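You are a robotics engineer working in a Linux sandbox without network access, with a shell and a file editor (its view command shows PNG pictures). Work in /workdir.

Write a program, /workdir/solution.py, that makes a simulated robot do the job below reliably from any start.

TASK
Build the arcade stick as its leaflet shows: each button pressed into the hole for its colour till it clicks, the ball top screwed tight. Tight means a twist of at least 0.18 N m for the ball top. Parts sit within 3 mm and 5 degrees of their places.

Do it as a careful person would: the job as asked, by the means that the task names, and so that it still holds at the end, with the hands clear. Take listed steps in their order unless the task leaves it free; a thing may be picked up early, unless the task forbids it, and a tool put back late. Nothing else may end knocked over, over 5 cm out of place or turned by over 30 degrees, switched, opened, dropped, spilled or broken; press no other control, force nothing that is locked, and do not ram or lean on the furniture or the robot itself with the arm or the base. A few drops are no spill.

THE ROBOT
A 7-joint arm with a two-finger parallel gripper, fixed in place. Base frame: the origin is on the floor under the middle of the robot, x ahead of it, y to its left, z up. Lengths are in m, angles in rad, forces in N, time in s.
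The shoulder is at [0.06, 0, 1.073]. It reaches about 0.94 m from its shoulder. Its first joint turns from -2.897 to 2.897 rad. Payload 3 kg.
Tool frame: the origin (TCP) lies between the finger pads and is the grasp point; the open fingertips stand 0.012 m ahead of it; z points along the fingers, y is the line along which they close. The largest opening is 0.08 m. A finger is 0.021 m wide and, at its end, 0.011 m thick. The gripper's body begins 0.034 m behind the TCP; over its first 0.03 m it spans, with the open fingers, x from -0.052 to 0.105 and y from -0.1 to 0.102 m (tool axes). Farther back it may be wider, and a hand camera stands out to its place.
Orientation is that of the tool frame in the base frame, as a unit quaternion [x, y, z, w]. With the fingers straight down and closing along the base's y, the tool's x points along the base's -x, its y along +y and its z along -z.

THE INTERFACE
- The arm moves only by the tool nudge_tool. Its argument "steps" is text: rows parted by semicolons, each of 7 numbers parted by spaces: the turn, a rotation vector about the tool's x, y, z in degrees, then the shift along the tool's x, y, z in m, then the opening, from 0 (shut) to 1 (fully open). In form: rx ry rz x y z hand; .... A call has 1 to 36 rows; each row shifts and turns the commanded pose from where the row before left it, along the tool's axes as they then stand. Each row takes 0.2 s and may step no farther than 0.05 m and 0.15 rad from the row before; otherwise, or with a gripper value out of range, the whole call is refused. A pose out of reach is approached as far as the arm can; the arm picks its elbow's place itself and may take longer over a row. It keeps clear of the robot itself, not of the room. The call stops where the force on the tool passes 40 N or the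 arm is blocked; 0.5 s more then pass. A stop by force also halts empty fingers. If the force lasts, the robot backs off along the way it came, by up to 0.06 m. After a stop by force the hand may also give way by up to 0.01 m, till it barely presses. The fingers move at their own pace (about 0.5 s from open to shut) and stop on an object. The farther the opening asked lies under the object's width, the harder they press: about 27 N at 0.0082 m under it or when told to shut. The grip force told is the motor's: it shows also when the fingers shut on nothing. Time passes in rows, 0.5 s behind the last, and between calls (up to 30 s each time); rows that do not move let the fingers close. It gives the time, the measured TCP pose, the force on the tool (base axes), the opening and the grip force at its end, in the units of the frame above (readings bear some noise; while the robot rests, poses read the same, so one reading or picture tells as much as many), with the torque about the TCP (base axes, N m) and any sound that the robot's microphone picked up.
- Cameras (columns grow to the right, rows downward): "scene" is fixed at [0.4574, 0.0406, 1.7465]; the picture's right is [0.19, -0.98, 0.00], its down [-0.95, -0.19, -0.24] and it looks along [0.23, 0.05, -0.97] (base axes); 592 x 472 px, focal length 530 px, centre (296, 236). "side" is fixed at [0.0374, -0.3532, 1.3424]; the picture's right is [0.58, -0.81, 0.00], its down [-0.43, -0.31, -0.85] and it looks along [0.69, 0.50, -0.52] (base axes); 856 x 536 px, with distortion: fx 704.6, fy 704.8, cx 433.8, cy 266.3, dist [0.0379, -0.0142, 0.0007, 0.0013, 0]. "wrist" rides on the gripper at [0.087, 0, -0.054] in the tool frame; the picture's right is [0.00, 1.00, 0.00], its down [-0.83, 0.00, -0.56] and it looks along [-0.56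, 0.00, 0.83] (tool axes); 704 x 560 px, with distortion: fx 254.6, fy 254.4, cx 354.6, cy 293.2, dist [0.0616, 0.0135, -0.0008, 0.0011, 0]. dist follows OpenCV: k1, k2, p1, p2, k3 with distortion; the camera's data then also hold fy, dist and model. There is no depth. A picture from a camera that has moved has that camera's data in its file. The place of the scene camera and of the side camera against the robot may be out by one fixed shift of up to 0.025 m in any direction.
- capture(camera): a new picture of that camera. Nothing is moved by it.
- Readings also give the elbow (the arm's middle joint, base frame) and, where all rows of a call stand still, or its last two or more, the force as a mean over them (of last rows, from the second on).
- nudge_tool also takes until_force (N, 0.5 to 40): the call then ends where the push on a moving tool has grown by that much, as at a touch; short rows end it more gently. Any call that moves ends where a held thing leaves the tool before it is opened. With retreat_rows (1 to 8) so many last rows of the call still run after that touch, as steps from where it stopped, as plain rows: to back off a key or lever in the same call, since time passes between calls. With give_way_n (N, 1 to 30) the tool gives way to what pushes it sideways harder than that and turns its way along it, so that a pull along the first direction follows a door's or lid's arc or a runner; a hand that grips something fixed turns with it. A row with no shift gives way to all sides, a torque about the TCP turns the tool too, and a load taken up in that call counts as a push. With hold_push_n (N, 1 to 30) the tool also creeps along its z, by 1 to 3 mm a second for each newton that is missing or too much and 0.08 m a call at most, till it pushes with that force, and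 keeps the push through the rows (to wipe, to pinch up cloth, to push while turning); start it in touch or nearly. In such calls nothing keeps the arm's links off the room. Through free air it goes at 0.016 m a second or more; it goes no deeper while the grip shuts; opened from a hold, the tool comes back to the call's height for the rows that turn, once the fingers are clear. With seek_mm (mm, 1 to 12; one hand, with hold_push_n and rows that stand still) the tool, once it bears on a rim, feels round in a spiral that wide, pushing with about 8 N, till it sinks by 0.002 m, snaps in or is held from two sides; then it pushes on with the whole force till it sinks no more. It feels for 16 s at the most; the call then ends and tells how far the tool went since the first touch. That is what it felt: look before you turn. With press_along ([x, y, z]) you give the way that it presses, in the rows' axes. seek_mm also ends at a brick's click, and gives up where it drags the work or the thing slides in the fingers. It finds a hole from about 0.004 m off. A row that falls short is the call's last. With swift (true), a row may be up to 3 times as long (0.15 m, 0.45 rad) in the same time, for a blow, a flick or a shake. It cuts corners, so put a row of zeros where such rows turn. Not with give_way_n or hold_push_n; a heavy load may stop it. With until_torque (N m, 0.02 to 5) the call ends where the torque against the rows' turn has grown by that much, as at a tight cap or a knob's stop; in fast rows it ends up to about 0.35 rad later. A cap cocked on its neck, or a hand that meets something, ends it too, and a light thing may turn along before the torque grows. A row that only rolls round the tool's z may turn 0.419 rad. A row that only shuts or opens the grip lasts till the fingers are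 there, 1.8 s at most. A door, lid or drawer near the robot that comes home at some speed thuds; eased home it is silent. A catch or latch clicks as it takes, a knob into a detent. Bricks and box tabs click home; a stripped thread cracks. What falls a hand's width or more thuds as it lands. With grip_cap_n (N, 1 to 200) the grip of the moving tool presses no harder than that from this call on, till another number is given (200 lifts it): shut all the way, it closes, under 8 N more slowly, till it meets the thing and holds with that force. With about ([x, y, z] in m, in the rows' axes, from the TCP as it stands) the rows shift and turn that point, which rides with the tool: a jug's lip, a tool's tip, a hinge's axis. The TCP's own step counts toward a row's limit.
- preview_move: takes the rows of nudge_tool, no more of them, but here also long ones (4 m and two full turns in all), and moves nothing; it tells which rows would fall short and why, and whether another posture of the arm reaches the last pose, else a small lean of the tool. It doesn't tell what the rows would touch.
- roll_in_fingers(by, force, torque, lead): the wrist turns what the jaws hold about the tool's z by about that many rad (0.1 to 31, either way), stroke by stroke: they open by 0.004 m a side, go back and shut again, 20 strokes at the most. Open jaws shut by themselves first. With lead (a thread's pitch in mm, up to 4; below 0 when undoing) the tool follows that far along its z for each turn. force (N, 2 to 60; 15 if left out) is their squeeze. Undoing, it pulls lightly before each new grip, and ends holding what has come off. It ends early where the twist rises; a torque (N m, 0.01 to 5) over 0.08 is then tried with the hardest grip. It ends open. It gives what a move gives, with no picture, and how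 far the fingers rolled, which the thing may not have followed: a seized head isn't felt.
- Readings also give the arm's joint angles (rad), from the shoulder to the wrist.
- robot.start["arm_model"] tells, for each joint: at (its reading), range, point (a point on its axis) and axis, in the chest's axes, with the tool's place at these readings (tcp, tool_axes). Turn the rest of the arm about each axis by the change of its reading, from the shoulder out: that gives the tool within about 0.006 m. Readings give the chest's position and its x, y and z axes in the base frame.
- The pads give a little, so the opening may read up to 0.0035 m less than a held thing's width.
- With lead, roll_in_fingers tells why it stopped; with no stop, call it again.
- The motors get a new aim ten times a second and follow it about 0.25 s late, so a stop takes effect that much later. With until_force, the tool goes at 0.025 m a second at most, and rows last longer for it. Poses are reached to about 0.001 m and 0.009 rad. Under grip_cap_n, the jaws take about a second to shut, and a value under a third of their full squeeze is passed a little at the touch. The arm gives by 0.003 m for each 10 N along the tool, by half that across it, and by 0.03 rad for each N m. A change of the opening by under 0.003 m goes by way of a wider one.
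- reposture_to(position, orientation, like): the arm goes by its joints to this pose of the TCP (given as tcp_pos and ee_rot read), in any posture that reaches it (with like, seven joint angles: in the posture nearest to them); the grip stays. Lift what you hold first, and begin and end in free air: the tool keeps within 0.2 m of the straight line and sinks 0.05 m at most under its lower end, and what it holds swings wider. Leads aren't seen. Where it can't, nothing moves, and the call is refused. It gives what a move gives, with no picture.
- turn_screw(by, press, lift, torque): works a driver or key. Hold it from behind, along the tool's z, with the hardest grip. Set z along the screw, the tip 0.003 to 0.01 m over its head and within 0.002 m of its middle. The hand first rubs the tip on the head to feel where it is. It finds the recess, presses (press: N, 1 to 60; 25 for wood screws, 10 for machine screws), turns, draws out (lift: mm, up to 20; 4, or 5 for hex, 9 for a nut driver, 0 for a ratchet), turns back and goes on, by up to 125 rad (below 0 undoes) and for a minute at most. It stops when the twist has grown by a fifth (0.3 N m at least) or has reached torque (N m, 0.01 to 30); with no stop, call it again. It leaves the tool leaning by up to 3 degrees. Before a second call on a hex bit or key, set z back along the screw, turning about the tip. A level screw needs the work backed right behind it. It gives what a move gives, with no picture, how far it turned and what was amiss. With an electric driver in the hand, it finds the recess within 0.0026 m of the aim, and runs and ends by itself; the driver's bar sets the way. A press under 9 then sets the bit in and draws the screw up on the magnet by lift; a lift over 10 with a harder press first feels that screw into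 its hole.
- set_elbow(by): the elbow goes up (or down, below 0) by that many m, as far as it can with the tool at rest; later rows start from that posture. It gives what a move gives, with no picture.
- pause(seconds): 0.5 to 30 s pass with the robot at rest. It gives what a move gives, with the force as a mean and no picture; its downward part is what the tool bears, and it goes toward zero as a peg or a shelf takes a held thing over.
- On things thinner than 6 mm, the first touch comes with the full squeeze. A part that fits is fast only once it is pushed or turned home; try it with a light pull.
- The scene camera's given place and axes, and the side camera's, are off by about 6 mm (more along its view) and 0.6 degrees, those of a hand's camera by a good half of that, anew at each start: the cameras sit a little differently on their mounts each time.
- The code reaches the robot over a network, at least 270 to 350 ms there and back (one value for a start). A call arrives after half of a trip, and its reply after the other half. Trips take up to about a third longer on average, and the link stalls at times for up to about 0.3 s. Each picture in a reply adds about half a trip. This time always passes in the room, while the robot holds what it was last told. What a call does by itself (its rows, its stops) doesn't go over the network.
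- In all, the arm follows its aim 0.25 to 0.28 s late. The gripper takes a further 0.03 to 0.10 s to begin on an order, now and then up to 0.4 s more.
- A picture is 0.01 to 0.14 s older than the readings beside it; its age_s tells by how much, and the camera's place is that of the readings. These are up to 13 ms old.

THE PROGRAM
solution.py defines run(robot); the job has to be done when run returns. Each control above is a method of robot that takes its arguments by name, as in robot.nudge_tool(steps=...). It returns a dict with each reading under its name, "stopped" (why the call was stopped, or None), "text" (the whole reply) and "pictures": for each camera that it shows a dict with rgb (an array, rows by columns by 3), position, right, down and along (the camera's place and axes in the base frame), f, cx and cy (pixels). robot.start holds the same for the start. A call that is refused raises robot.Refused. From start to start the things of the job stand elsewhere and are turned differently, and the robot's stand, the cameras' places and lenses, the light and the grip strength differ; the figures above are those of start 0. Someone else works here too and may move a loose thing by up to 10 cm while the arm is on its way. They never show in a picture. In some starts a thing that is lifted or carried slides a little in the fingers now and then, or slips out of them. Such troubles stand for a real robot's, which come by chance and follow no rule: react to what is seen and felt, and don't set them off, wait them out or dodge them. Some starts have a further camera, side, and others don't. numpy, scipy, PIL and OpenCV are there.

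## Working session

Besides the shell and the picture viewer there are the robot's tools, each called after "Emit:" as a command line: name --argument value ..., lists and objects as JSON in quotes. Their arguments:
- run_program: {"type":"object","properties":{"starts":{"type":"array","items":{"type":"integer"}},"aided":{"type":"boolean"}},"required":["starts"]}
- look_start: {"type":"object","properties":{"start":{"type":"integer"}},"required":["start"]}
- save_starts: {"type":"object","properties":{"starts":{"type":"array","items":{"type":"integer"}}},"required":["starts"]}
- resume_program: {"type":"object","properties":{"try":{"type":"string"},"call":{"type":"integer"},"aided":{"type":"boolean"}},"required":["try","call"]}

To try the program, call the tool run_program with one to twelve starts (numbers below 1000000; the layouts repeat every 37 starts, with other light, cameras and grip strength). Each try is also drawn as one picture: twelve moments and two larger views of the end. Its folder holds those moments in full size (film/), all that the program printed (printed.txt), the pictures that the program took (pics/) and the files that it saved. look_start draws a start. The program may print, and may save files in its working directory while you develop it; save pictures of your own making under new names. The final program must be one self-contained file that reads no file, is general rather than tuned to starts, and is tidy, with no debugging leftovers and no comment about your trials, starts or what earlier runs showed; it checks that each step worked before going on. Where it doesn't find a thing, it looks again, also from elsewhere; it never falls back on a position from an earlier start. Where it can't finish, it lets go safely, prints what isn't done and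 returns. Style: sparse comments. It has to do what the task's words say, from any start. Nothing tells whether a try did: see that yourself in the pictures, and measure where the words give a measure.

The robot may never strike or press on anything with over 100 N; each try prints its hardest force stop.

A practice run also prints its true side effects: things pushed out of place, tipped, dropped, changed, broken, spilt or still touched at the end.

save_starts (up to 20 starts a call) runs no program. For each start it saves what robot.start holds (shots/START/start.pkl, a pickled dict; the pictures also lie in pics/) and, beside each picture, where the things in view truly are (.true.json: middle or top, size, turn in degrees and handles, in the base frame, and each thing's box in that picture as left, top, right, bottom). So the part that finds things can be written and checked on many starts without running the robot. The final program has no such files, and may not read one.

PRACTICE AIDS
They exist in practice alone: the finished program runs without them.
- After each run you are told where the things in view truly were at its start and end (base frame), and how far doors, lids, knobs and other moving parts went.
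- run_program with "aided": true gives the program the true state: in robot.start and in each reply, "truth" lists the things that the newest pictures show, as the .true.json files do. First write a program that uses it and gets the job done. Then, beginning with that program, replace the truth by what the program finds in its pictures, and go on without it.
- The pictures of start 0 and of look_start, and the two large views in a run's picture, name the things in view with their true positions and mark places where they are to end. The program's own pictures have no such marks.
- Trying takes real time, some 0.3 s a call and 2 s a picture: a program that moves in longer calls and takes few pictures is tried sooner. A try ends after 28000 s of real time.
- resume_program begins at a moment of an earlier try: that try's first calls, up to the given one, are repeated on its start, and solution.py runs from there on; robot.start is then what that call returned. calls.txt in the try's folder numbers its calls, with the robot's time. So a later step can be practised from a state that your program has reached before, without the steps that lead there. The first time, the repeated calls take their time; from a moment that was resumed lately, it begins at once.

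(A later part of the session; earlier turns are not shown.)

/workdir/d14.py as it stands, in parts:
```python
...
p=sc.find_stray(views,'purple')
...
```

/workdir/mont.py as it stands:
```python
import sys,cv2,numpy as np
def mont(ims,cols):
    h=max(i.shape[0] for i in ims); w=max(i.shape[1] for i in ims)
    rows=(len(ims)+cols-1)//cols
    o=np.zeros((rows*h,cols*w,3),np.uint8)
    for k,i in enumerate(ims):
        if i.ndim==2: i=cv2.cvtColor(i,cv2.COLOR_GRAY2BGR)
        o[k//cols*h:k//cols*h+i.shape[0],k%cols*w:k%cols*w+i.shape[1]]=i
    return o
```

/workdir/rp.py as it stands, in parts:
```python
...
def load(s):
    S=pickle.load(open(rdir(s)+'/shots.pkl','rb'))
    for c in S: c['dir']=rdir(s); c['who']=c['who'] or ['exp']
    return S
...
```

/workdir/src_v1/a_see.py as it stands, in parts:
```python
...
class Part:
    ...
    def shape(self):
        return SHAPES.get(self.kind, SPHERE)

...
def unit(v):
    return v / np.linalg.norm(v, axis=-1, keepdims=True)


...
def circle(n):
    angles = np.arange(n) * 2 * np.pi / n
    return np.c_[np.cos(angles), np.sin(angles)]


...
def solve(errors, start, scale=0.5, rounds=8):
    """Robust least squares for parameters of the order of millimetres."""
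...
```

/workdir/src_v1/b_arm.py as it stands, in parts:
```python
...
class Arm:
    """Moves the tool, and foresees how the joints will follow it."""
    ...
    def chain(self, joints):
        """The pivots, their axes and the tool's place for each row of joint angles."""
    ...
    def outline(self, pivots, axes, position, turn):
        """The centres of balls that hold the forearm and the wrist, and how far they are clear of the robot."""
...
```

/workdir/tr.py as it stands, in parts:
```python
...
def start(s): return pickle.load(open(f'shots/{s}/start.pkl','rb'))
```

```bash
cd /workdir && sed -n 330,795p src/c_job.py
```

```text
            waist = part.centre + (shape.grip_height - 7 * MM - shape.height / 2) * UP
            ahead = np.c_[np.cos(poses[:, 3]), np.sin(poses[:, 3]), 0 * pitch]
            poses[:, :3] += off_middle * np.sign(pitch.round(3))[:, None] * ahead
            poses[:, :3] += ((poses[:, 2] - waist[2]) * np.tan(roll))[:, None] * np.cross(UP, ahead)
            beyond = ((waist - poses[:, :3]) * tool_axes(poses)[..., 2]).sum(1) + shape.radius * np.abs(np.sin(roll))
            costs += 400 * (roll != 0) * np.maximum(beyond - 9 * MM, 0)  # the upper finger has to get past the rim
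        if part.stands or skew:
            costs += 1.5 * (part.kind in ("ball", "washer")) * (np.abs(pitch) > 0.03)
            return poses, costs + 1.2 * np.abs(pitch), axes
        held = np.einsum("ni,nij->nj", axes, tool_axes(poses))
        righted = poses_of(part.centre, yaws[which], np.clip(upright_pitch(held), PITCHES[1], PITCHES[-2]))
        lean = np.arccos(np.clip((tool_axes(righted)[:, 2] * held).sum(1), -1, 1))
        return poses, costs + 0.3 * np.abs(pitch) + 3 * lean + 3 * (lean > 0.3), axes

    def plan_grasp(self, parts):
        """The first of the parts that can be got at, its axis as it is taken, the opening and the route.
        In a tight corner the part is taken off its middle, and the hand may roll."""
        leeways = [(11 * MM, 0, 0, [0]), (7 * MM, 0, 0, [0]), (7 * MM, 3 * MM, 5 * MM, [0]),
                   (8 * MM, 3 * MM, 0, np.radians([-20, -15, -8, 8, 15, 20]))]
        for skew, (slack, cut, off_middle, rolls), part in product(np.radians([0, 90, 15, 75, 30, 60]), leeways, parts):
            if skew and (part.stands or part.kind == "ball") or any(rolls) and (part.kind == "washer" or not part.stands):
                continue
            off_middle *= part.kind != "washer"
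            gap = 2 * part.shape.radius * np.cos(skew) + part.shape.height * np.sin(skew) + slack + 4 * MM * bool(part.panel)
            goals, costs, axes = self.grasps(part, skew, gap, off_middle, rolls)
            try:
                index, route = self.plan(goals, costs, gap, part, margin_cut=cut)
            except Setback:
                continue
            return part, axes[index], gap, route
        return None

    def work_for_grasp(self, kind):
        """Where there is no grasp: looks again, tries other postures, and at last makes room."""
        scene = self.scene
        self.remap([self.view_from_above(self.find(kind)[0].centre, 0.2, 0.0)])
        for twist in (-0.7, 0.7, 0.0):
            if self.plan_grasp(self.find(kind)):
                return
            self.regroup(twist)
        parts = self.find(kind)
        if self.plan_grasp(parts):
            return
        loose, scene.loose = scene.loose, parts[:1]
        crowded, scene.loose = self.plan_grasp(parts[:1]), loose
        near = sorted(loose, key=lambda other: distance(other.centre, parts[0].centre))[:4 if crowded else 1]
        if not any(self.drag(part) for part in near if part.confirmed):
            raise Blocked("the part is out of reach")

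    def drag(self, part):
        """Draws a part towards more room with the shut fingertips on its top. Tells whether there was a way to."""
        arm, (yaws, _) = self.arm, self.yaws()
        yaw, pitch = lattice(yaws, PITCHES).T
        goals = poses_of(at_height(part.centre, part.points[:, 2].max() + 3 * MM), yaw, pitch)
        lowest_edge = np.c_[-np.clip(pitch / 0.35, -1, 1) * 10.5 * MM, 0 * pitch, 0 * pitch + 12 * MM]
        goals[:, :3] -= np.einsum("nij,nj->ni", tool_axes(goals), lowest_edge)
        try:
            _, route = self.plan(goals, 4 * np.abs(pitch), 0.0, part, margin_cut=2 * MM)
        except Setback:
            return False
        shifts = np.pad(np.r_[0.03 * circle(16), 0.05 * circle(16)], ((0, 0), (0, 4)))
        ways = np.linspace(0, 1, 6)[:, None, None] * shifts
        room, costs = self.room_at((at_height(part.centre, self.scene.desk) + ways[..., :3]).reshape(-1, 3), part)
        room = room.reshape(6, -1)
        hand = self.gaps((route[-1] + ways).reshape(-1, 6), 0.0, part).reshape(6, len(shifts), -1).min((0, 2))
        free = (hand > -2 * MM) & (room.min(0) > np.minimum(room[0] - MM, part.shape.radius + 8 * MM))
        if part.kind == "washer" or not free.any():
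            return False
        shift = shifts[np.argmin(costs[-len(shifts):] + 100 * ~free)]
        arm.gap = 0.0
        self.move(*route[1:-1])
        self.observe()
        if any(other.kind == part.kind and distance(other.centre, part.centre) < 5 * MM for other in self.scene.loose):
            if not self.feel(raised(route[-1], 3 * MM)) and self.feel(raised(route[-1], -7 * MM), 0.5 * MM, 1.5):
                arm.move(arm.pose + shift, step=1.5 * MM, hold_push_n=3, press_along=(-UP @ arm.axes).tolist())
            self.rise()
            self.scene.lose(part.kind)
            self.observe()
        return True

    def examine(self, part):
        """Takes the camera straight over a button that may have fallen over."""
        goals = poses_of(at_height(part.centre, self.scene.desk + 0.1), YAWS)
        goals[:, :3] -= CAMERA_OFFSET * tool_axes(goals)[..., 0]
        try:
            self.travel(goals)
        except Blocked:
            return
        self.scene.settle_posture(self.look(), part)

    def close_in(self, kind):
        """Brings the open fingers round a part, looking again at each stage."""
        arm, scene, stage, case_checked, efforts, examined = self.arm, self.scene, 0, False, 0, []
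        for _ in range(16):
            parts = self.find(kind)
            for part in parts:
                in_doubt = kind in BUTTONS and kind in scene.may_lie and not part.panel and part.axis[2] > -0.9
                if in_doubt and all(distance(part.centre, place) > 0.012 for place in examined):
                    self.examine(part)
                    stage, examined = 0, examined + [part.centre]
            grasp = self.plan_grasp(parts)
            if grasp is None:
                if efforts == 4:
                    raise Blocked("the part is out of reach")
                self.work_for_grasp(kind)
                stage, efforts = 0, efforts + 1
                continue
            part, axis, arm.gap, route = grasp
            goal = route[-1]
            if scene.case_in_doubt and stage and not case_checked:
                stage, case_checked = 0, self.look_at_case()
                continue
            if not self.is_over(goal) or stage == 0:
                self.move(*route[1:-1])
                stage = 1
            elif stage == 1 or distance(arm.position, goal) > 4 * MM:
                stage = 2
                if self.feel(raised(goal, 0.03)):
                    self.give_up_grasp("something is in the way")
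            elif self.feel(goal, 1.5 * MM) and arm.position[2] > goal[2] + 4 * MM:
                self.give_up_grasp("the fingers met something")
            else:
                return part, axis
            self.observe()
        raise Setback("the part does not stay in place")

    def give_up_grasp(self, reason):
        self.failed_grasps.append(self.arm.pose)
        raise Setback(reason)

    def pick(self, kind):
        """Lifts a part, and tells whether it is held upright and by its middle."""
        arm, scene = self.arm, self.scene
        if arm.is_twisted():
            self.regroup()
        part, axis = self.close_in(kind)
        if part.panel or part.centre[2] < scene.floor_under(part.centre) + 3 * MM:
            self.feel(at_height(arm.pose, part.centre[2]), 0.4 * MM, 2.0)
        gap, part.blur = arm.gap, 4 * MM
        arm.grip(0.0)
        awkward = part.panel or abs(arm.pose[5]) > 0.08 or (part.stands and distance(part.centre, arm.position) > 4 * MM)
        if part.stands and kind != "ball":
            axis = unit(axis - (axis @ arm.axes[:, 1]) * arm.axes[:, 1])
        narrower = np.ptp(part.shape.at(0, axis) @ arm.axes[:, 1]) - 1.2 * MM - arm.width
        by_body = kind in BUTTONS and kind in scene.may_lie and 2.8 * MM < narrower < 5 * MM and not part.panel
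        if by_body and part.stands:  # it stands on its head, and is to be taken from the side
            part.axis, part.blur = -UP, 0.0
            arm.grip(gap)
            return False
        if arm.width < 9 * MM if part.panel else abs(narrower) > 2.2 * MM and not by_body:
            arm.grip(gap)
            scene.lose(kind)
            self.give_up_grasp("the fingers missed the part")
        scene.loose.remove(part)
        self.held = Part(kind, (part.centre - arm.position) @ arm.axes * [1, 0, 1], axis @ arm.axes)
        self.held_width = arm.width
        if part.panel and self.feel(raised(arm.pose, 0.02), MM, 6.0):
            self.let_go(gap)
            raise Setback("the part is wedged")
        self.move(at_height(arm.pose, scene.desk + CRUISE))
        return axis[2] > 0.95 and not awkward

    def pick_upright(self, kind, straight=False):
        """Picks a part up; one that lies is first stood up, and one that needs it is taken again from straight above."""
        for _ in range(10):
            stood = self.pick(kind)
            if stood and (not straight or abs(upright_pitch(self.held.axis)) < 0.03):
                return
            if self.held:
                self.set_down()
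            if kind == "ball" and self.scene.ball_axis[2] < 1:
                self.inspect_ball()
        raise Setback("the part cannot be stood up")

    def let_go(self, gap):
        self.held = None
        self.arm.grip(gap)

    def holding_at(self, centres, yaws, pitch):
        """Tool poses that bring the held part's centre to these places."""
        poses = poses_of(centres, yaws, pitch)
        poses[:, :3] -= tool_axes(poses) @ self.held.centre
        return poses

    def room_at(self, spots, but=None):
        """The room round places on the desk, and how awkward each is for the hand."""
        scene = self.scene
        reach = np.linalg.norm(spots[:, :2] - self.arm.shoulder[:2], axis=1)
        room = np.delete(scene.gaps(spots[:, None], but), DESK_GAP, 1)
        room = np.c_[room, -scene.grid.read(scene.off_desk, spots)]
        return room.min(1), 80 * (np.clip(0.13 - room, 0, 1) ** 2).sum(1) + 6 * np.clip(np.abs(reach - 0.48) - 0.1, 0, 1)

    def free_spots(self):
        """Some places on the desk with room all round, and their costs."""
        spots = self.scene.grid.points[::4, ::4].reshape(-1, 3)
        room, costs = self.room_at(spots)
        costs += 0.2 * np.linalg.norm(spots[:, :2] - self.arm.position[:2], axis=1) + 10 * (room < 0.03)
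        best = []
        for i in np.argsort(costs):
            if len(best) < 8 and all(distance(spots[i], spots[other]) > 0.045 for other in best):
                best.append(i)
        return spots[best], costs[best]

    def set_down(self):
        """Puts the held part on a free piece of desk, as upright as the hand allows."""
        arm, scene, part = self.arm, self.scene, self.held
        gap, wanted = self.held_width + 8 * MM, upright_pitch(part.axis)
        topples = part.kind != "ball" and not PITCHES[0] - 0.25 < wanted < PITCHES[-1] + 0.25
        if topples:  # it is laid down at another place, pointing at the robot, where the hand can lean far
            wanted -= np.copysign(np.pi / 2, wanted)
        origin = arm.position
        pitches = np.append(PITCHES, np.clip(wanted, PITCHES[0], PITCHES[-1]))
        for stage in range(6):
            spots, costs = self.free_spots()
            spot, yaw, pitch = lattice(np.arange(len(spots)), np.append(YAWS[::2], arm.pose[3]), pitches).T
            spot = spot.astype(int)
            goals = self.holding_at(spots[spot], yaw, pitch)
            goals[:, 2] -= ((part.points - part.centre) @ tool_axes(goals)[:, 2].T).min(0)
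            costs = costs + topples * (np.linalg.norm(spots[:, :2] - origin[:2], axis=1) < 0.04)
            costs = costs[spot] + 3 * np.abs(pitch - wanted) + topples * np.abs(np.sin(yaw - arm.bearing(goals)))
            _, route = self.plan(goals, costs - 0.5 * self.is_over(goals), gap)
            if stage and self.is_over(route[-1]):
                break
            self.move(*route[1:-1])
            self.observe()
        if not self.feel(raised(route[-1], 6 * MM)):
            self.feel(raised(route[-1], -2 * MM), 0.6 * MM, 2.0)
        placed = self.carried()
        placed.axis = UP if placed.axis[2] > 0.9 else placed.axis
        if part.kind == "ball":
            scene.ball_axis, scene.ball_evidence, placed.axis = placed.axis, 0.3, UP
        placed.confirmed, placed.sight = placed.stands, UP
        scene.loose.append(placed)
        self.let_go(gap)
        if part.kind == "washer" and not placed.stands:  # it is tipped off its edge
            self.move(arm.pose + np.pad(0.015 * arm.axes[:, 1], (0, 3)), step=SLOW)
        self.move(raised(arm.pose, 0.03), step=0.01)
        self.observe()

    def inspect_ball(self):
        """Looks at the ball from low down, on one side after another, till its hole shows clearly."""
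        scene, pitches = self.scene, np.radians([-30, -25, -20, -10, 0])
        for yaw in np.arctan2(scene.ball_axis[1], scene.ball_axis[0]) + np.radians([0, 60, 120, 180, 240, 300]):
            if scene.ball_evidence > 0.4:
                break
            ball = self.find("ball")[0]
            goals = poses_of(ball.centre + 8 * MM * UP, yaw, pitches)
            try:
                _, route = self.plan(goals, 4 * pitches, 0.08, ball)
            except Setback:
                continue
            self.arm.gap = 0.08
            self.move(*route[1:-1])
            self.observe()
            if any(part.kind == "ball" and distance(part.centre, ball.centre) < 8 * MM for part in scene.loose):
                self.feel(route[-1])
                scene.follow_ball(self.look(), ball)

    def line_up(self, local, entry, heights):
        """Brings the held part over a place of the case, its underside just over the entry height. Gives the
        pose at which the underside would be level with the panel, and the least of the heights that is free."""
        arm, scene, stage = self.arm, self.scene, 0
        for _ in range(10):
            yaws, bonus = self.yaws()
            which, height = lattice(np.arange(len(yaws)), heights).T
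            which = which.astype(int)
            centres = to_world(scene.case, local) + (height[:, None] + self.held.shape.height / 2) * UP
            index, route = self.plan(self.holding_at(centres, yaws[which], upright_pitch(self.held.axis)),
                                     bonus[which] + 150 * (height - min(heights)), self.held_width + 6 * MM)
            level = raised(route[-1], -height[index])
            if not self.is_over(level) or stage == 0:
                self.move(*route[1:-1])
                stage = 1
            elif stage == 1 or distance(arm.position, level) > 3 * MM:
                if self.feel(raised(level, entry + 9 * MM)):
                    raise Setback("something is in the way")
                stage = 2
            else:
                return level, height[index]
            if not self.observe().case_seen:
                if stage == 1:
                    self.look_at_case()
                stage = 0
        raise Setback("the case cannot be made out")

    def seek(self):
        """Feels for the way in with the held part, and pushes it lightly down."""
        self.arm.nudge([[0] * 6] * 2, hold_push_n=3, seek_mm=5, press_along=(-UP @ self.arm.axes).tolist())
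        self.check_hold()

    def insert(self, local, entry, lip, heights):
        """Lowers the held part past the lip on which it could catch, and lets it go."""
        arm = self.arm
        for _ in range(3):
            level, lowest = self.line_up(local, entry, heights)
            if self.feel(raised(level, lowest), MM, 2.5):
                self.seek()
            if arm.position[2] - level[2] < max(lip - 3 * MM, lowest + 1.5 * MM):
                self.let_go(self.held_width + 6 * MM)
                self.move(raised(arm.pose, 0.02), step=0.01)
                return
            self.move(raised(level, entry + 9 * MM), step=0.005)
        raise Setback("the part does not go in")

    def press_home(self, hole):
        """Presses a button with the shut fingers till it clicks."""
        arm, scene = self.arm, self.scene
        top = to_world(scene.case, HOLES[hole]) + (SHAPES["teal"].height - BUTTON_DEPTH + 12 * MM) * UP
        yaws, bonus = self.yaws()
        _, route = self.plan(poses_of(top + 4 * MM * UP, yaws), bonus, 0.0)
        goal, arm.gap = raised(route[-1], -4 * MM), 0.0
        self.move(*route[1:-1], raised(goal, 0.02))
        for force in (4, 10, 18, 26):
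            touched = "snap" in arm.heard or self.feel(raised(goal, -0.01), MM, force)
            proud = arm.position[2] - goal[2]
            if "snap" in arm.heard or not touched or proud > 7 * MM:
                break
            self.move(raised(arm.pose, 5 * MM))
        self.move(raised(goal, 0.03))
        if "snap" not in arm.heard and abs(proud) > 1.5 * MM:  # flush under the hardest press, it had clicked before
            raise Misfit("the button does not click")

    def start_thread(self):
        """Sets the ball on the shaft and turns it till a light pull shows that the thread has taken."""
        arm = self.arm
        for _ in range(2):
            level, _ = self.line_up(SHAFT, SHAFT_HEIGHT, [SHAFT_HEIGHT - 10 * MM])
            if not self.feel(raised(level, SHAFT_HEIGHT - 9 * MM), 0.6 * MM, 2.0):
                raise Setback("the ball does not meet the shaft")
            touch = arm.position[2]
            self.seek()
            self.look()
            if arm.position[2] < max(touch, level[2] + SHAFT_HEIGHT) - 2.5 * MM:
                turns = np.linspace(0, -3.0, 16)[1:]
                arm.follow(self.holding_at(self.carried().centre, arm.pose[3] + turns, arm.pose[4]), hold_push_n=4)
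                self.check_hold()
                top = arm.position[2]
                if self.feel(raised(arm.pose, 5 * MM), 0.5 * MM, 3.0):
                    self.move(at_height(arm.pose, top))
                    return True
            self.move(raised(arm.pose, 0.015), step=0.005)
        return False

    def tighten(self):
        """Screws the ball down till the twist reaches TIGHT."""
        arm = self.arm
        if not self.held:
            yaws, bonus = self.yaws()
            centre = to_world(self.scene.case, STEPS[-1][1]) + 5 * MM * UP
            _, route = self.plan(poses_of(centre, yaws), bonus, 0.05)
            arm.gap = 0.05
            self.move(*route[1:-1])
            if self.feel(route[-1]):
                raise Setback("the fingers met something")
        self.held = None
        for _ in range(4):
            stopped = arm.read(self.robot.roll_in_fingers(by=20, force=20, torque=TIGHT, lead=1.0))
            if stopped:
                break
        arm.grip(0.05)
        self.move(raised(arm.pose, 0.06), step=0.01)
        if "torque asked for" not in (stopped or ""):
            raise Setback(stopped or "the ball does not get tight")

    def bring(self, step):
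        kind = STEPS[step][0]
        self.pick_upright(kind, straight=kind == "ball")
        self.arm.heard = ""
        if kind in BUTTONS:
            self.insert(HOLES[step], 0.0, 0.0, np.array([-11, -9, -7, -5, -3.5]) * MM)
        elif kind == "sleeve":
            self.insert(SHAFT, SHAFT_HEIGHT, 25 * MM, np.array([4]) * MM)
        elif kind == "washer":
            self.insert(SHAFT, SHAFT_HEIGHT, 28 * MM, np.array([8, 10, 12, 15, 18]) * MM)
        elif not self.start_thread():
            self.set_down()
            self.false_starts += 1
            self.scene.ball_evidence = 0.25 / self.false_starts  # a wrong guess, too, turns the hole into view
            self.inspect_ball()
            raise Setback("the thread does not take")

    def is_in_place(self, step):
        """Looks for a step's part on the case, if need be from several sides."""
        for spin in (0.0, np.pi / 2, np.pi):
            view = self.view_from_above(to_world(self.scene.case, STEPS[step][1]), 0.19, spin)
            if view and view.case_seen and self.scene.shows_in_place(view, step):
                return True
        return False

    def has_strayed(self, step, trouble):
        """Looks for a step's part on the case but off its place, and notes it to be picked."""
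        scene, (kind, local) = self.scene, STEPS[step]
        views = [self.view_from_above(scene.case[:3], 0.21, spin, False) for spin in np.radians([-60, 60, 180])]
        if isinstance(trouble, Blocked):
            self.remap(views)
        scene.loose = [part for part in scene.loose if not part.panel]
        stray = sum(map(bool, views)) > 1 and scene.find_stray(list(filter(None, views)), kind)
        place = to_world(scene.case, local)
        if isinstance(trouble, Misfit):
            stray = stray or Part(kind, place + 12 * MM * UP, blur=0.0, sight=UP, confirmed=True, panel=scene.case[2])
        elif not stray or np.linalg.norm(stray.centre - place) < (14 * MM if kind == "ball" else 6 * MM):
            return False
        elif sum(p.kind == kind and p.match > max(stray.match, 0.85) for p in scene.loose) >= scene.count_loose(kind):
            return False  # all of its kind show more plainly on the desk
        scene.loose = [part for part in scene.loose if distance(part.centre, stray.centre) > 0.02] + [stray]
        scene.lose(kind)
        return True

    def fit(self, step):
        """Does one step of the leaflet. After a setback the part may be on the case already."""
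        kind, reason = STEPS[step][0], None
        for _ in range(12):
            try:
                if reason:
                    self.recover()
                if not reason or self.has_strayed(step, reason) or not self.is_in_place(step):
                    self.bring(step)
                if kind in BUTTONS:
                    return self.press_home(step)
                if kind == "ball":
                    self.tighten()
                if self.is_in_place(step):
                    return None
                raise Setback("the part is not seen in its place")
            except Setback as setback:
                reason = setback
        raise Failed(reason)

    def recover(self):
        self.rise()
        self.check_hold()
        self.observe()
        self.regroup()
        self.look_at_case()
        if self.held:
            self.set_down()

    def build(self):
        self.find_case()
        self.calibrate()
        self.survey()
        while self.scene.done < len(STEPS):
            self.fit(self.scene.done)
            self.scene.done += 1

    def withdraw(self):
        """Puts down what the hand holds and takes the hand clear."""
        self.rise()
        if self.held:
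            try:
                self.set_down()
            except Setback:
                self.arm.move(at_height(self.arm.pose, self.scene.desk), step=MM, until_force=3)
                self.let_go(self.held_width + 8 * MM)
            self.rise()


def run(robot):
    builder = Builder(robot)
    try:
        builder.build()
        print("The arcade stick is built.")
    except (Failed, Setback, robot.Refused) as trouble:
        print(f"Stopped: {trouble}.")
        print("Not done:", ", ".join(kind + " button" * (kind in BUTTONS) for kind, _ in STEPS[builder.scene.done:]))
        builder.withdraw()
```

```bash
cd /workdir && ls runs/044_start382 runs/044_start382/*/ | head -40; cat st.py; head -5 runs/044_start382/calls.txt | cut -c1-400
```

```text
runs/044_start382:
calls.txt
film
film.png
log.txt
map.pkl
pics
printed.txt
shots.pkl
solution.py

runs/044_start382/film/:
00_0s.png
01_5s.png
02_13s.png
03_18s.png
04_23s.png
05_29s.png
06_35s.png
07_41s.png
08_46s.png
09_64s.png
10_98s.png
11_98s.png

runs/044_start382/pics/:
000_scene.json
000_scene.png
000_side.json
000_side.png
000_wrist.json
000_wrist.png
008_wrist.json
008_wrist.png
010_wrist.json
010_wrist.png
013_wrist.json
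013_wrist.png
015_wrist.json
015_wrist.png
"""st.py [min start]: camera statistics of saved starts"""
from rp import *
def ch(c): return np.log(c[[0,2]]/c[1])*100
rows=[]
for d in glob.glob('shots/*/start.pkl'):
    n=int(d.split('/')[1])
    if len(sys.argv)>1 and n<int(sys.argv[1]): continue
    s=pickle.load(open(d,'rb')); p=s['pictures']['wrist']; v=View(p,np.array(s['tcp_pos']),Rotation.from_quat(s['ee_rot']).as_matrix(),.08); v.prepare(np.zeros(6),np.ones(3))
    px=v.rgb[v.hand&(depth_inside(v.hand)>6)]; px=px[px.min(1)>np.median(px.min(1))]
    g=p['rgb'].astype(np.float32).mean(2); noise=np.median(np.abs(cv2.Laplacian(g[535:,200:500],-1)))/3
    r=g[360:440,190:260]; sharp=np.percentile(np.hypot(cv2.Sobel(r,-1,1,0),cv2.Sobel(r,-1,0,1)),99.5)/8/np.ptp(np.percentile(r,[3,97]))
    rows.append((n,*ch(np.median(px/px.mean(1,keepdims=True),0)),np.median(px),np.percentile(g,90),(p['rgb'].max(2)>250).mean()*100,noise*10,sharp*100))
R=np.array(sorted(rows))
for k,name in enumerate('a b hand p90 clipped noise sharp'.split(),1):
    o=R[np.argsort(R[:,k])]; print(name.ljust(8),' '.join('%d:%.0f'%(r[0],r[k]) for r in o[:4]),' | med %.0f | '%np.median(R[:,k]),' '.join('%d:%.0f'%(r[0],r[k]) for r in o[-4:]))
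1 2.5 s nudge_tool
2 4.0 s nudge_tool
3 5.2 s set_elbow
4 6.6 s nudge_tool
5 7.0 s capture
```

View /workdir/runs/044_start382/film.png

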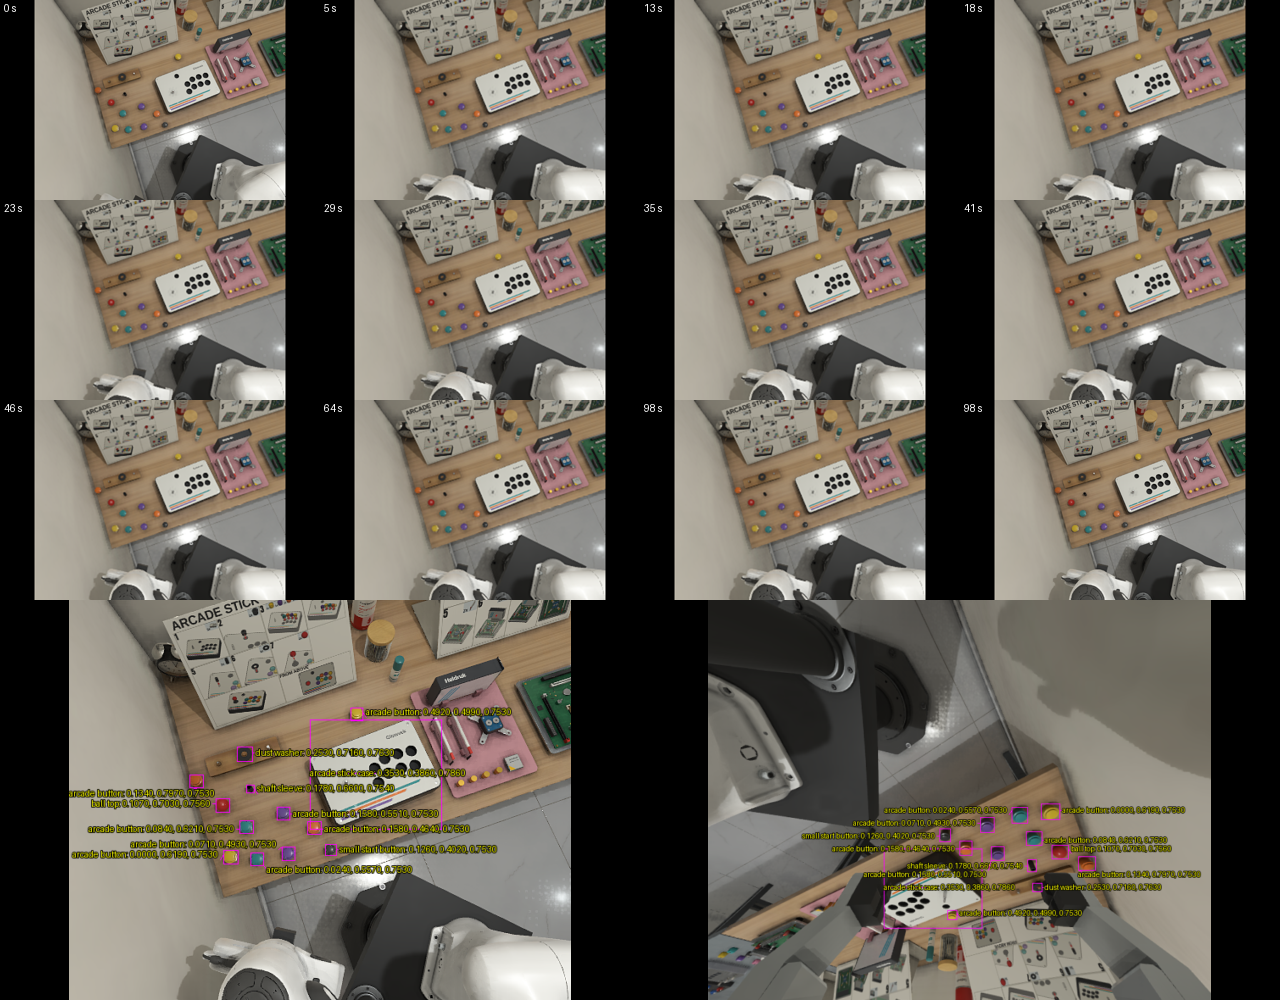

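Emit:
save_starts --starts '[382,377]'

```text
shots/382: start.pkl, pics/000_scene.true.json, pics/000_wrist.true.json, pics/000_side.true.json
shots/377: start.pkl, pics/000_scene.true.json, pics/000_wrist.true.json, pics/000_side.true.json
```

```bash
cd /workdir && cat > sp.py <<'EOF'
from rp import *
np.set_printoptions(precision=2,suppress=True,linewidth=200)
rows=[]
for d in glob.glob('shots/*/start.pkl'):
    n=int(d.split('/')[1]); s=pickle.load(open(d,'rb'))
    if len(sys.argv)>1 and n<int(sys.argv[1]): continue
    q=np.array(s['joint angles']); p=np.array(s['tcp_pos']); cam=s['pictures']['scene']
    t=np.array(cam['position'])+np.array(cam['along'])*(.74-cam['position'][2])/cam['along'][2]
    rows.append((n%37,n,q,p,np.array(s['ee_rot']),np.degrees(np.arctan2(p[1],p[0]-.06)),np.degrees(np.arctan2(t[1],t[0]-.06)),np.array(cam['position']),s['chest position'][2]))
seen={}
for r in sorted(rows,key=lambda r:r[:2]):
    if abs(r[2][2])>.45 or abs(r[5]-r[6])>45: print(r[0],r[1],r[2],r[3],r[4],'az %.0f desk %.0f'%r[5:7],r[7],r[8])
print(len(rows))
EOF
python sp.py
```

```text
6 6 [ 1.22 -0.32  0.32  2.57  0.13  0.88  1.44] [0.07 0.42 1.01] [0. 1. 0. 0.] az 88 desk 42 [0.22 0.54 1.74] 1.073
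7 229 [ 0.3   1.37  2.21  2.47 -0.93  1.79 -3.37] [-0.1   0.32  1.11] [0. 1. 0. 0.] az 116 desk 65 [0.1  0.36 1.77] 1.0728
11 233 [ 1.25 -0.55  0.33  2.63  0.2   1.05  1.44] [0.05 0.37 1.05] [0. 1. 0. 0.] az 92 desk 37 [0.23 0.42 1.76] 1.0729
12 234 [ 1.09 -0.51  0.59  2.43  0.3   1.16  1.51] [-0.02  0.41  1.1 ] [0. 1. 0. 0.] az 101 desk 62 [0.11 0.42 1.73] 1.073
12 382 [ 0.93 -0.74  1.03  2.34  0.65  1.3   1.63] [-0.18  0.37  1.09] [0. 1. 0. 0.] az 123 desk 72 [0.01 0.38 1.75] 1.073
15 200 [ 1.19 -0.14  0.38  2.37  0.07  0.91  1.52] [0.06 0.48 1.02] [0. 1. 0. 0.] az 90 desk 37 [0.24 0.29 1.73] 1.073
15 237 [ 1.29 -0.51  0.21  2.62  0.12  1.03  1.41] [0.09 0.38 1.05] [0. 1. 0. 0.] az 86 desk 31 [0.11 0.46 1.67] 1.0729
19 204 [ 0.32 -0.29 -0.71  2.27 -0.21  1.1  -0.27] [ 0.49 -0.2   1.08] [0. 1. 0. 0.] az -25 desk -56 [ 0.07 -0.4   1.71] 1.073
23 208 [ 0.22  1.4   2.22  2.48 -0.94  1.81 -3.45] [-0.07  0.33  1.11] [0. 1. 0. 0.] az 111 desk 62 [0.3  0.23 1.75] 1.073
25 210 [ 1.26 -0.41  0.52  2.49  0.23  1.03  1.62] [-0.04  0.41  1.05] [0. 1. 0. 0.] az 103 desk 65 [0.22 0.35 1.73] 1.0729
26 211 [ 0.18 -0.44 -0.78  2.45 -0.36  1.04 -0.37] [ 0.41 -0.26  1.05] [0. 1. 0. 0.] az -37 desk -13 [0.27 0.23 2.03] 1.073
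27 27 [-0.1  -0.68 -0.12  2.77 -0.08  1.04 -0.14] [ 0.38 -0.07  1.04] [0. 1. 0. 0.] az -12 desk -62 [ 0.04 -0.23  1.75] 1.0731
29 214 [ 1.28 -0.47  0.03  2.58  0.01  1.03  1.29] [0.16 0.38 1.06] [0. 1. 0. 0.] az 75 desk 20 [0.21 0.34 1.72] 1.073
30 215 [ 0.98 -0.15  0.66  2.3   0.11  0.95  1.57] [0.02 0.49 1.03] [-0.  1.  0. -0.] az 95 desk 46 [0.31 0.45 1.78] 1.073
32 217 [-0.15 -0.34 -0.07  2.52 -0.03  0.96 -0.2 ] [ 0.47 -0.09  1.04] [-0.  1.  0.  0.] az -13 desk 36 [0.25 0.46 1.73] 1.0731
34 34 [ 0.01 -0.33 -0.01  2.53 -0.    0.94  0.01] [0.48 0.   1.03] [0. 1. 0. 0.] az 0 desk 54 [0.18 0.12 1.75] 1.0729
36 36 [ 0.12 -0.47 -0.8   2.41 -0.37  1.1  -0.44] [ 0.38 -0.3   1.07] [0. 1. 0. 0.] az -42 desk -1 [0.46 0.17 1.73] 1.0729
89
```

Emit:
look_start --start 382

```text
time: 0.0
tcp_pos: [-0.1827, 0.3676, 1.0886]
ee_rot: [0.0, 1.0, 0.0, 0.0]
ft_force: [-0.8, -0.4, 0.7]
moment: [-0.03, 0.0, 0.01]
grip_width: 0.0802
grip_force: 0.0
joint angles: [0.934, -0.742, 1.035, 2.34, 0.648, 1.302, 1.628]
elbow: [-0.1048, -0.1045, 1.3317]
chest position: [0.0001, -0.0002, 1.073]
chest axes: [[1.0, 0.0, 0.0], [0.0, 1.0, 0.0], [0.0, 0.0, 1.0]]
pictures: runs/046_start382/pics/000_scene.png, runs/046_start382/pics/000_wrist.png, runs/046_start382/pics/000_side.png
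```

```bash
cd /workdir && cat > t6.py <<'EOF'
from rp import *
np.set_printoptions(precision=3,suppress=True,linewidth=200)
class R: pass
r=R(); r.start=pickle.load(open('shots/382/start.pkl','rb'))
a=Arm(r)
print(r.start['text'][:600])
for q in (a.joints,np.array([0.44,-1.26,1.04,2.30,0.99,1.73,0.91])):
    pv,ax,p,t=a.chain(q[None]); print(pv[0],p); b,c=a.outline(pv,ax,p,t); print(b[:,0],c)
print(a.limits)
EOF
python t6.py
```

```text
time: 0.0
tcp_pos: [-0.1827, 0.3676, 1.0886]
ee_rot: [0.0, 1.0, 0.0, 0.0]
ft_force: [-0.8, -0.4, 0.7]
moment: [-0.03, 0.0, 0.01]
grip_width: 0.0802
grip_force: 0.0
joint angles: [0.934, -0.742, 1.035, 2.34, 0.648, 1.302, 1.628]
elbow: [-0.1048, -0.1045, 1.3317]
chest position: [0.0001, -0.0002, 1.073]
chest axes: [[1.0, 0.0, 0.0], [0.0, 1.0, 0.0], [0.0, 0.0, 1.0]]
[[ 0.06  -0.     1.073]
 [ 0.06  -0.     1.073]
 [-0.067 -0.172  1.306]
 [-0.105 -0.105  1.334]
 [-0.178  0.279  1.296]
 [-0.178  0.279  1.296]
 [-0.183  0.367  1.189]] [[-0.183  0.367  1.089]]
[[-0.278  0.274  1.296]
 [-0.253  0.188  1.32 ]
 [-0.105 -0.105  1.334]
 [-0.178  0.279  1.296]
 [-0.168  0.106  1.344]
 [-0.162  0.01   1.37 ]
 [-0.183  0.367  1.224]
 [-0.183  0.367  1.269]
 [-0.183  0.367  1.314]] [-0.061]
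[[ 0.06  -0.     1.073]
 [ 0.06  -0.     1.073]
 [-0.212 -0.128  1.17 ]
 [-0.231 -0.059  1.209]
 [-0.141  0.309  1.314]
 [-0.141  0.309  1.314]
 [-0.106  0.39   1.207]] [[-0.107  0.39   1.107]]
[[-0.232  0.35   1.315]
 [-0.25   0.261  1.301]
 [-0.231 -0.059  1.209]
 [-0.141  0.309  1.314]
 [-0.214  0.147  1.286]
 [-0.254  0.057  1.271]
 [-0.106  0.389  1.242]
 [-0.105  0.389  1.287]
 [-0.105  0.389  1.332]] [-0.071]
[[-2.862  2.862]
 [-1.728  1.728]
 [-2.862  2.862]
 [ 0.47   3.037]
 [-2.862  2.862]
 [-0.576  3.124]
 [-3.648  2.077]]
```

View /workdir/runs/046_start382/pics/000_wrist.png

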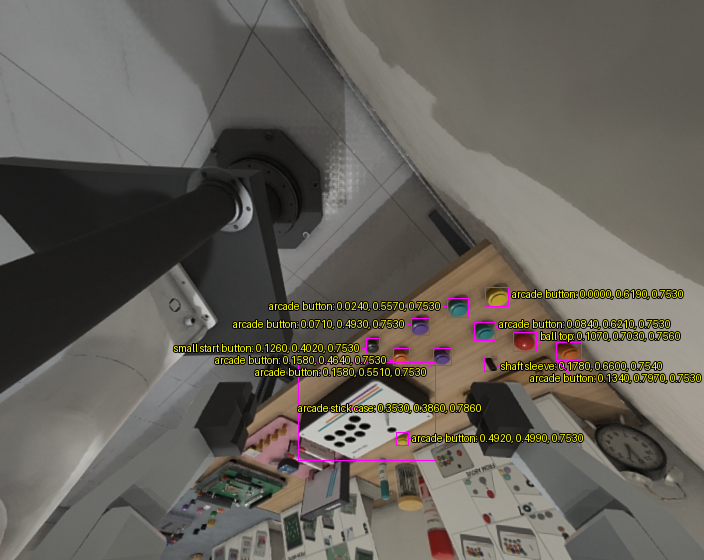

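View /workdir/runs/046_start382/pics/000_side.png

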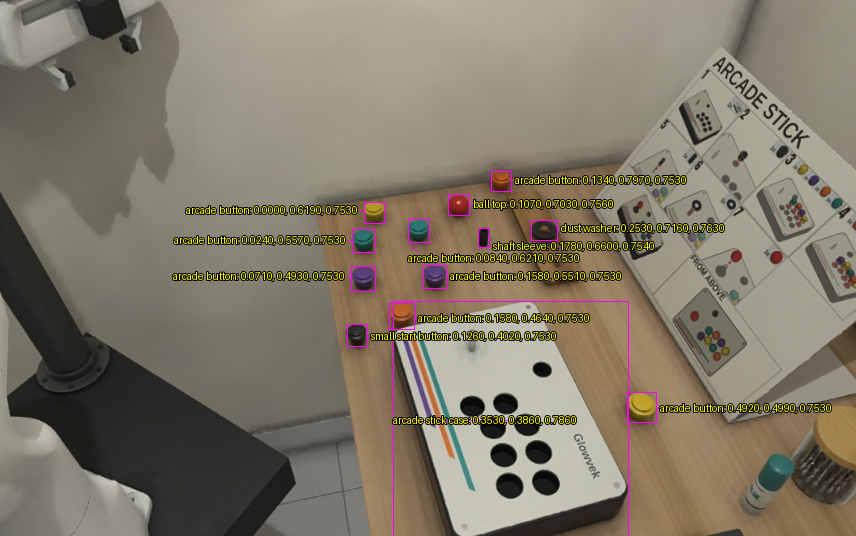

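```bash
cd /workdir && cat > t7.py <<'EOF'
from rp import *
np.set_printoptions(precision=3,suppress=True,linewidth=200)
s=pickle.load(open('shots/382/start.pkl','rb'))
def ray(c,u):
    p=s['pictures'][c]; K=np.array([[p['f'],0,p['cx']],[0,p.get('fy',p['f']),p['cy']],[0,0,1]])
    x=cv2.undistortPoints(np.array([[u]],float),K,np.array(p.get('dist',[0]*5),float))[0,0]
    return np.array(p['position']),unit(x[0]*np.array(p['right'])+x[1]*np.array(p['down'])+np.array(p['along']))
rs=[ray('wrist',(218,207)),ray('side',(73,362))]
A=sum(np.eye(3)-np.outer(d,d) for o,d in rs); b=sum((np.eye(3)-np.outer(d,d))@o for o,d in rs)
x=np.linalg.solve(A,b); print(x,[np.linalg.norm(np.cross(x-o,d)) for o,d in rs])
for c in s['pictures']: print(c,{k:v for k,v in s['pictures'][c].items() if k!='rgb'})
print(s.keys())
EOF
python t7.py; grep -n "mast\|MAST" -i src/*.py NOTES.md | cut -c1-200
```

```text
[-0.162  0.167  0.761] [np.float64(0.004184959193150518), np.float64(0.0041849591931504785)]
scene {'position': array([0.012, 0.376, 1.75 ]), 'right': array([ 0.437, -0.899,  0.   ]), 'down': array([-0.877, -0.427, -0.219]), 'along': array([ 0.197,  0.096, -0.976]), 'f': 457.0, 'cx': 296.0, 'cy': 236.0, 'age_s': 0.088}
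wrist {'position': array([-0.269,  0.368,  1.141]), 'right': array([-0.001,  1.   , -0.001]), 'down': array([0.827, 0.001, 0.563]), 'along': array([ 0.563, -0.   , -0.827]), 'f': 254.6, 'cx': 354.6, 'cy': 293.2, 'fy': 254.4, 'dist': array([ 0.062,  0.013, -0.001,  0.001,  0.   ]), 'model': 'radial', 'age_s': 0.027}
side {'position': array([ 0.526, -0.057,  1.516]), 'right': array([0.848, 0.53 , 0.   ]), 'down': array([ 0.382, -0.611, -0.693]), 'along': array([-0.368,  0.588, -0.721]), 'f': 708.5, 'cx': 433.8, 'cy': 266.3, 'fy': 708.7, 'dist': array([ 0.038, -0.014,  0.001,  0.001,  0.   ]), 'model': 'radial', 'age_s': 0.092}
dict_keys(['stopped', 'text', 'time', 'tcp_pos', 'ee_rot', 'ft_force', 'moment', 'grip_width', 'grip_force', 'joint angles', 'elbow', 'chest position', 'chest axes', 'pictures', 'arm_model'])
src/b_arm.py:3:MAST = np.array([-0.165, 0.17])  # the scene camera's, on the robot's stand
src/b_arm.py:142:        offsets = [balls[..., :2] - MAST] + [balls - self.shoulder - hub * axes[:, 1] for hub in (-0.07, 0.07)]
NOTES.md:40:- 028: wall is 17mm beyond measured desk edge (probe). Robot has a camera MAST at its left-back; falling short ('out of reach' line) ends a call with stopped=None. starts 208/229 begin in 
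```

```bash
cd /workdir && cat > t8.py <<'EOF'
from rp import *
out=[]
for d in sorted(glob.glob('shots/*/start.pkl')):
    s=pickle.load(open(d,'rb'))
    for c,p in s['pictures'].items():
        def pr(x):
            v=np.array(x)-p['position']; z=v@p['along']
            return (p['cx']+p['f']*(v@p['right'])/z,p['cy']+p['f']*(v@p['down'])/z) if z>0.05 else (-1,-1)
        h,w=p['rgb'].shape[:2]
        zs=[z for z in np.arange(.8,1.6,.05) if 0<pr([-.165,.17,z])[0]<w and 0<pr([-.165,.17,z])[1]<h]
        if zs and max(zs)>1.14:
            print(d,c,round(max(zs),2))
            im=np.ascontiguousarray(p['rgb'][...,::-1])
            for z in np.arange(.8,1.6,.1):
                u=tuple(int(a) for a in pr([-.165,.17,z])); cv2.circle(im,u,3,(0,0,255),-1); cv2.putText(im,'%.1f'%z,u,0,.5,(0,255,255),1)
            out.append((max(zs),cv2.resize(im,(700,500))))
out.sort(key=lambda a:-a[0])
if out: cv2.imwrite('v/a.png',mont([o[1] for o in out[:4]],2))
EOF
python t8.py
```

```text
shots/12/start.pkl side 1.35
shots/206/start.pkl side 1.15
shots/216/start.pkl side 1.35
shots/31/start.pkl side 1.3
shots/500001/start.pkl side 1.2
```

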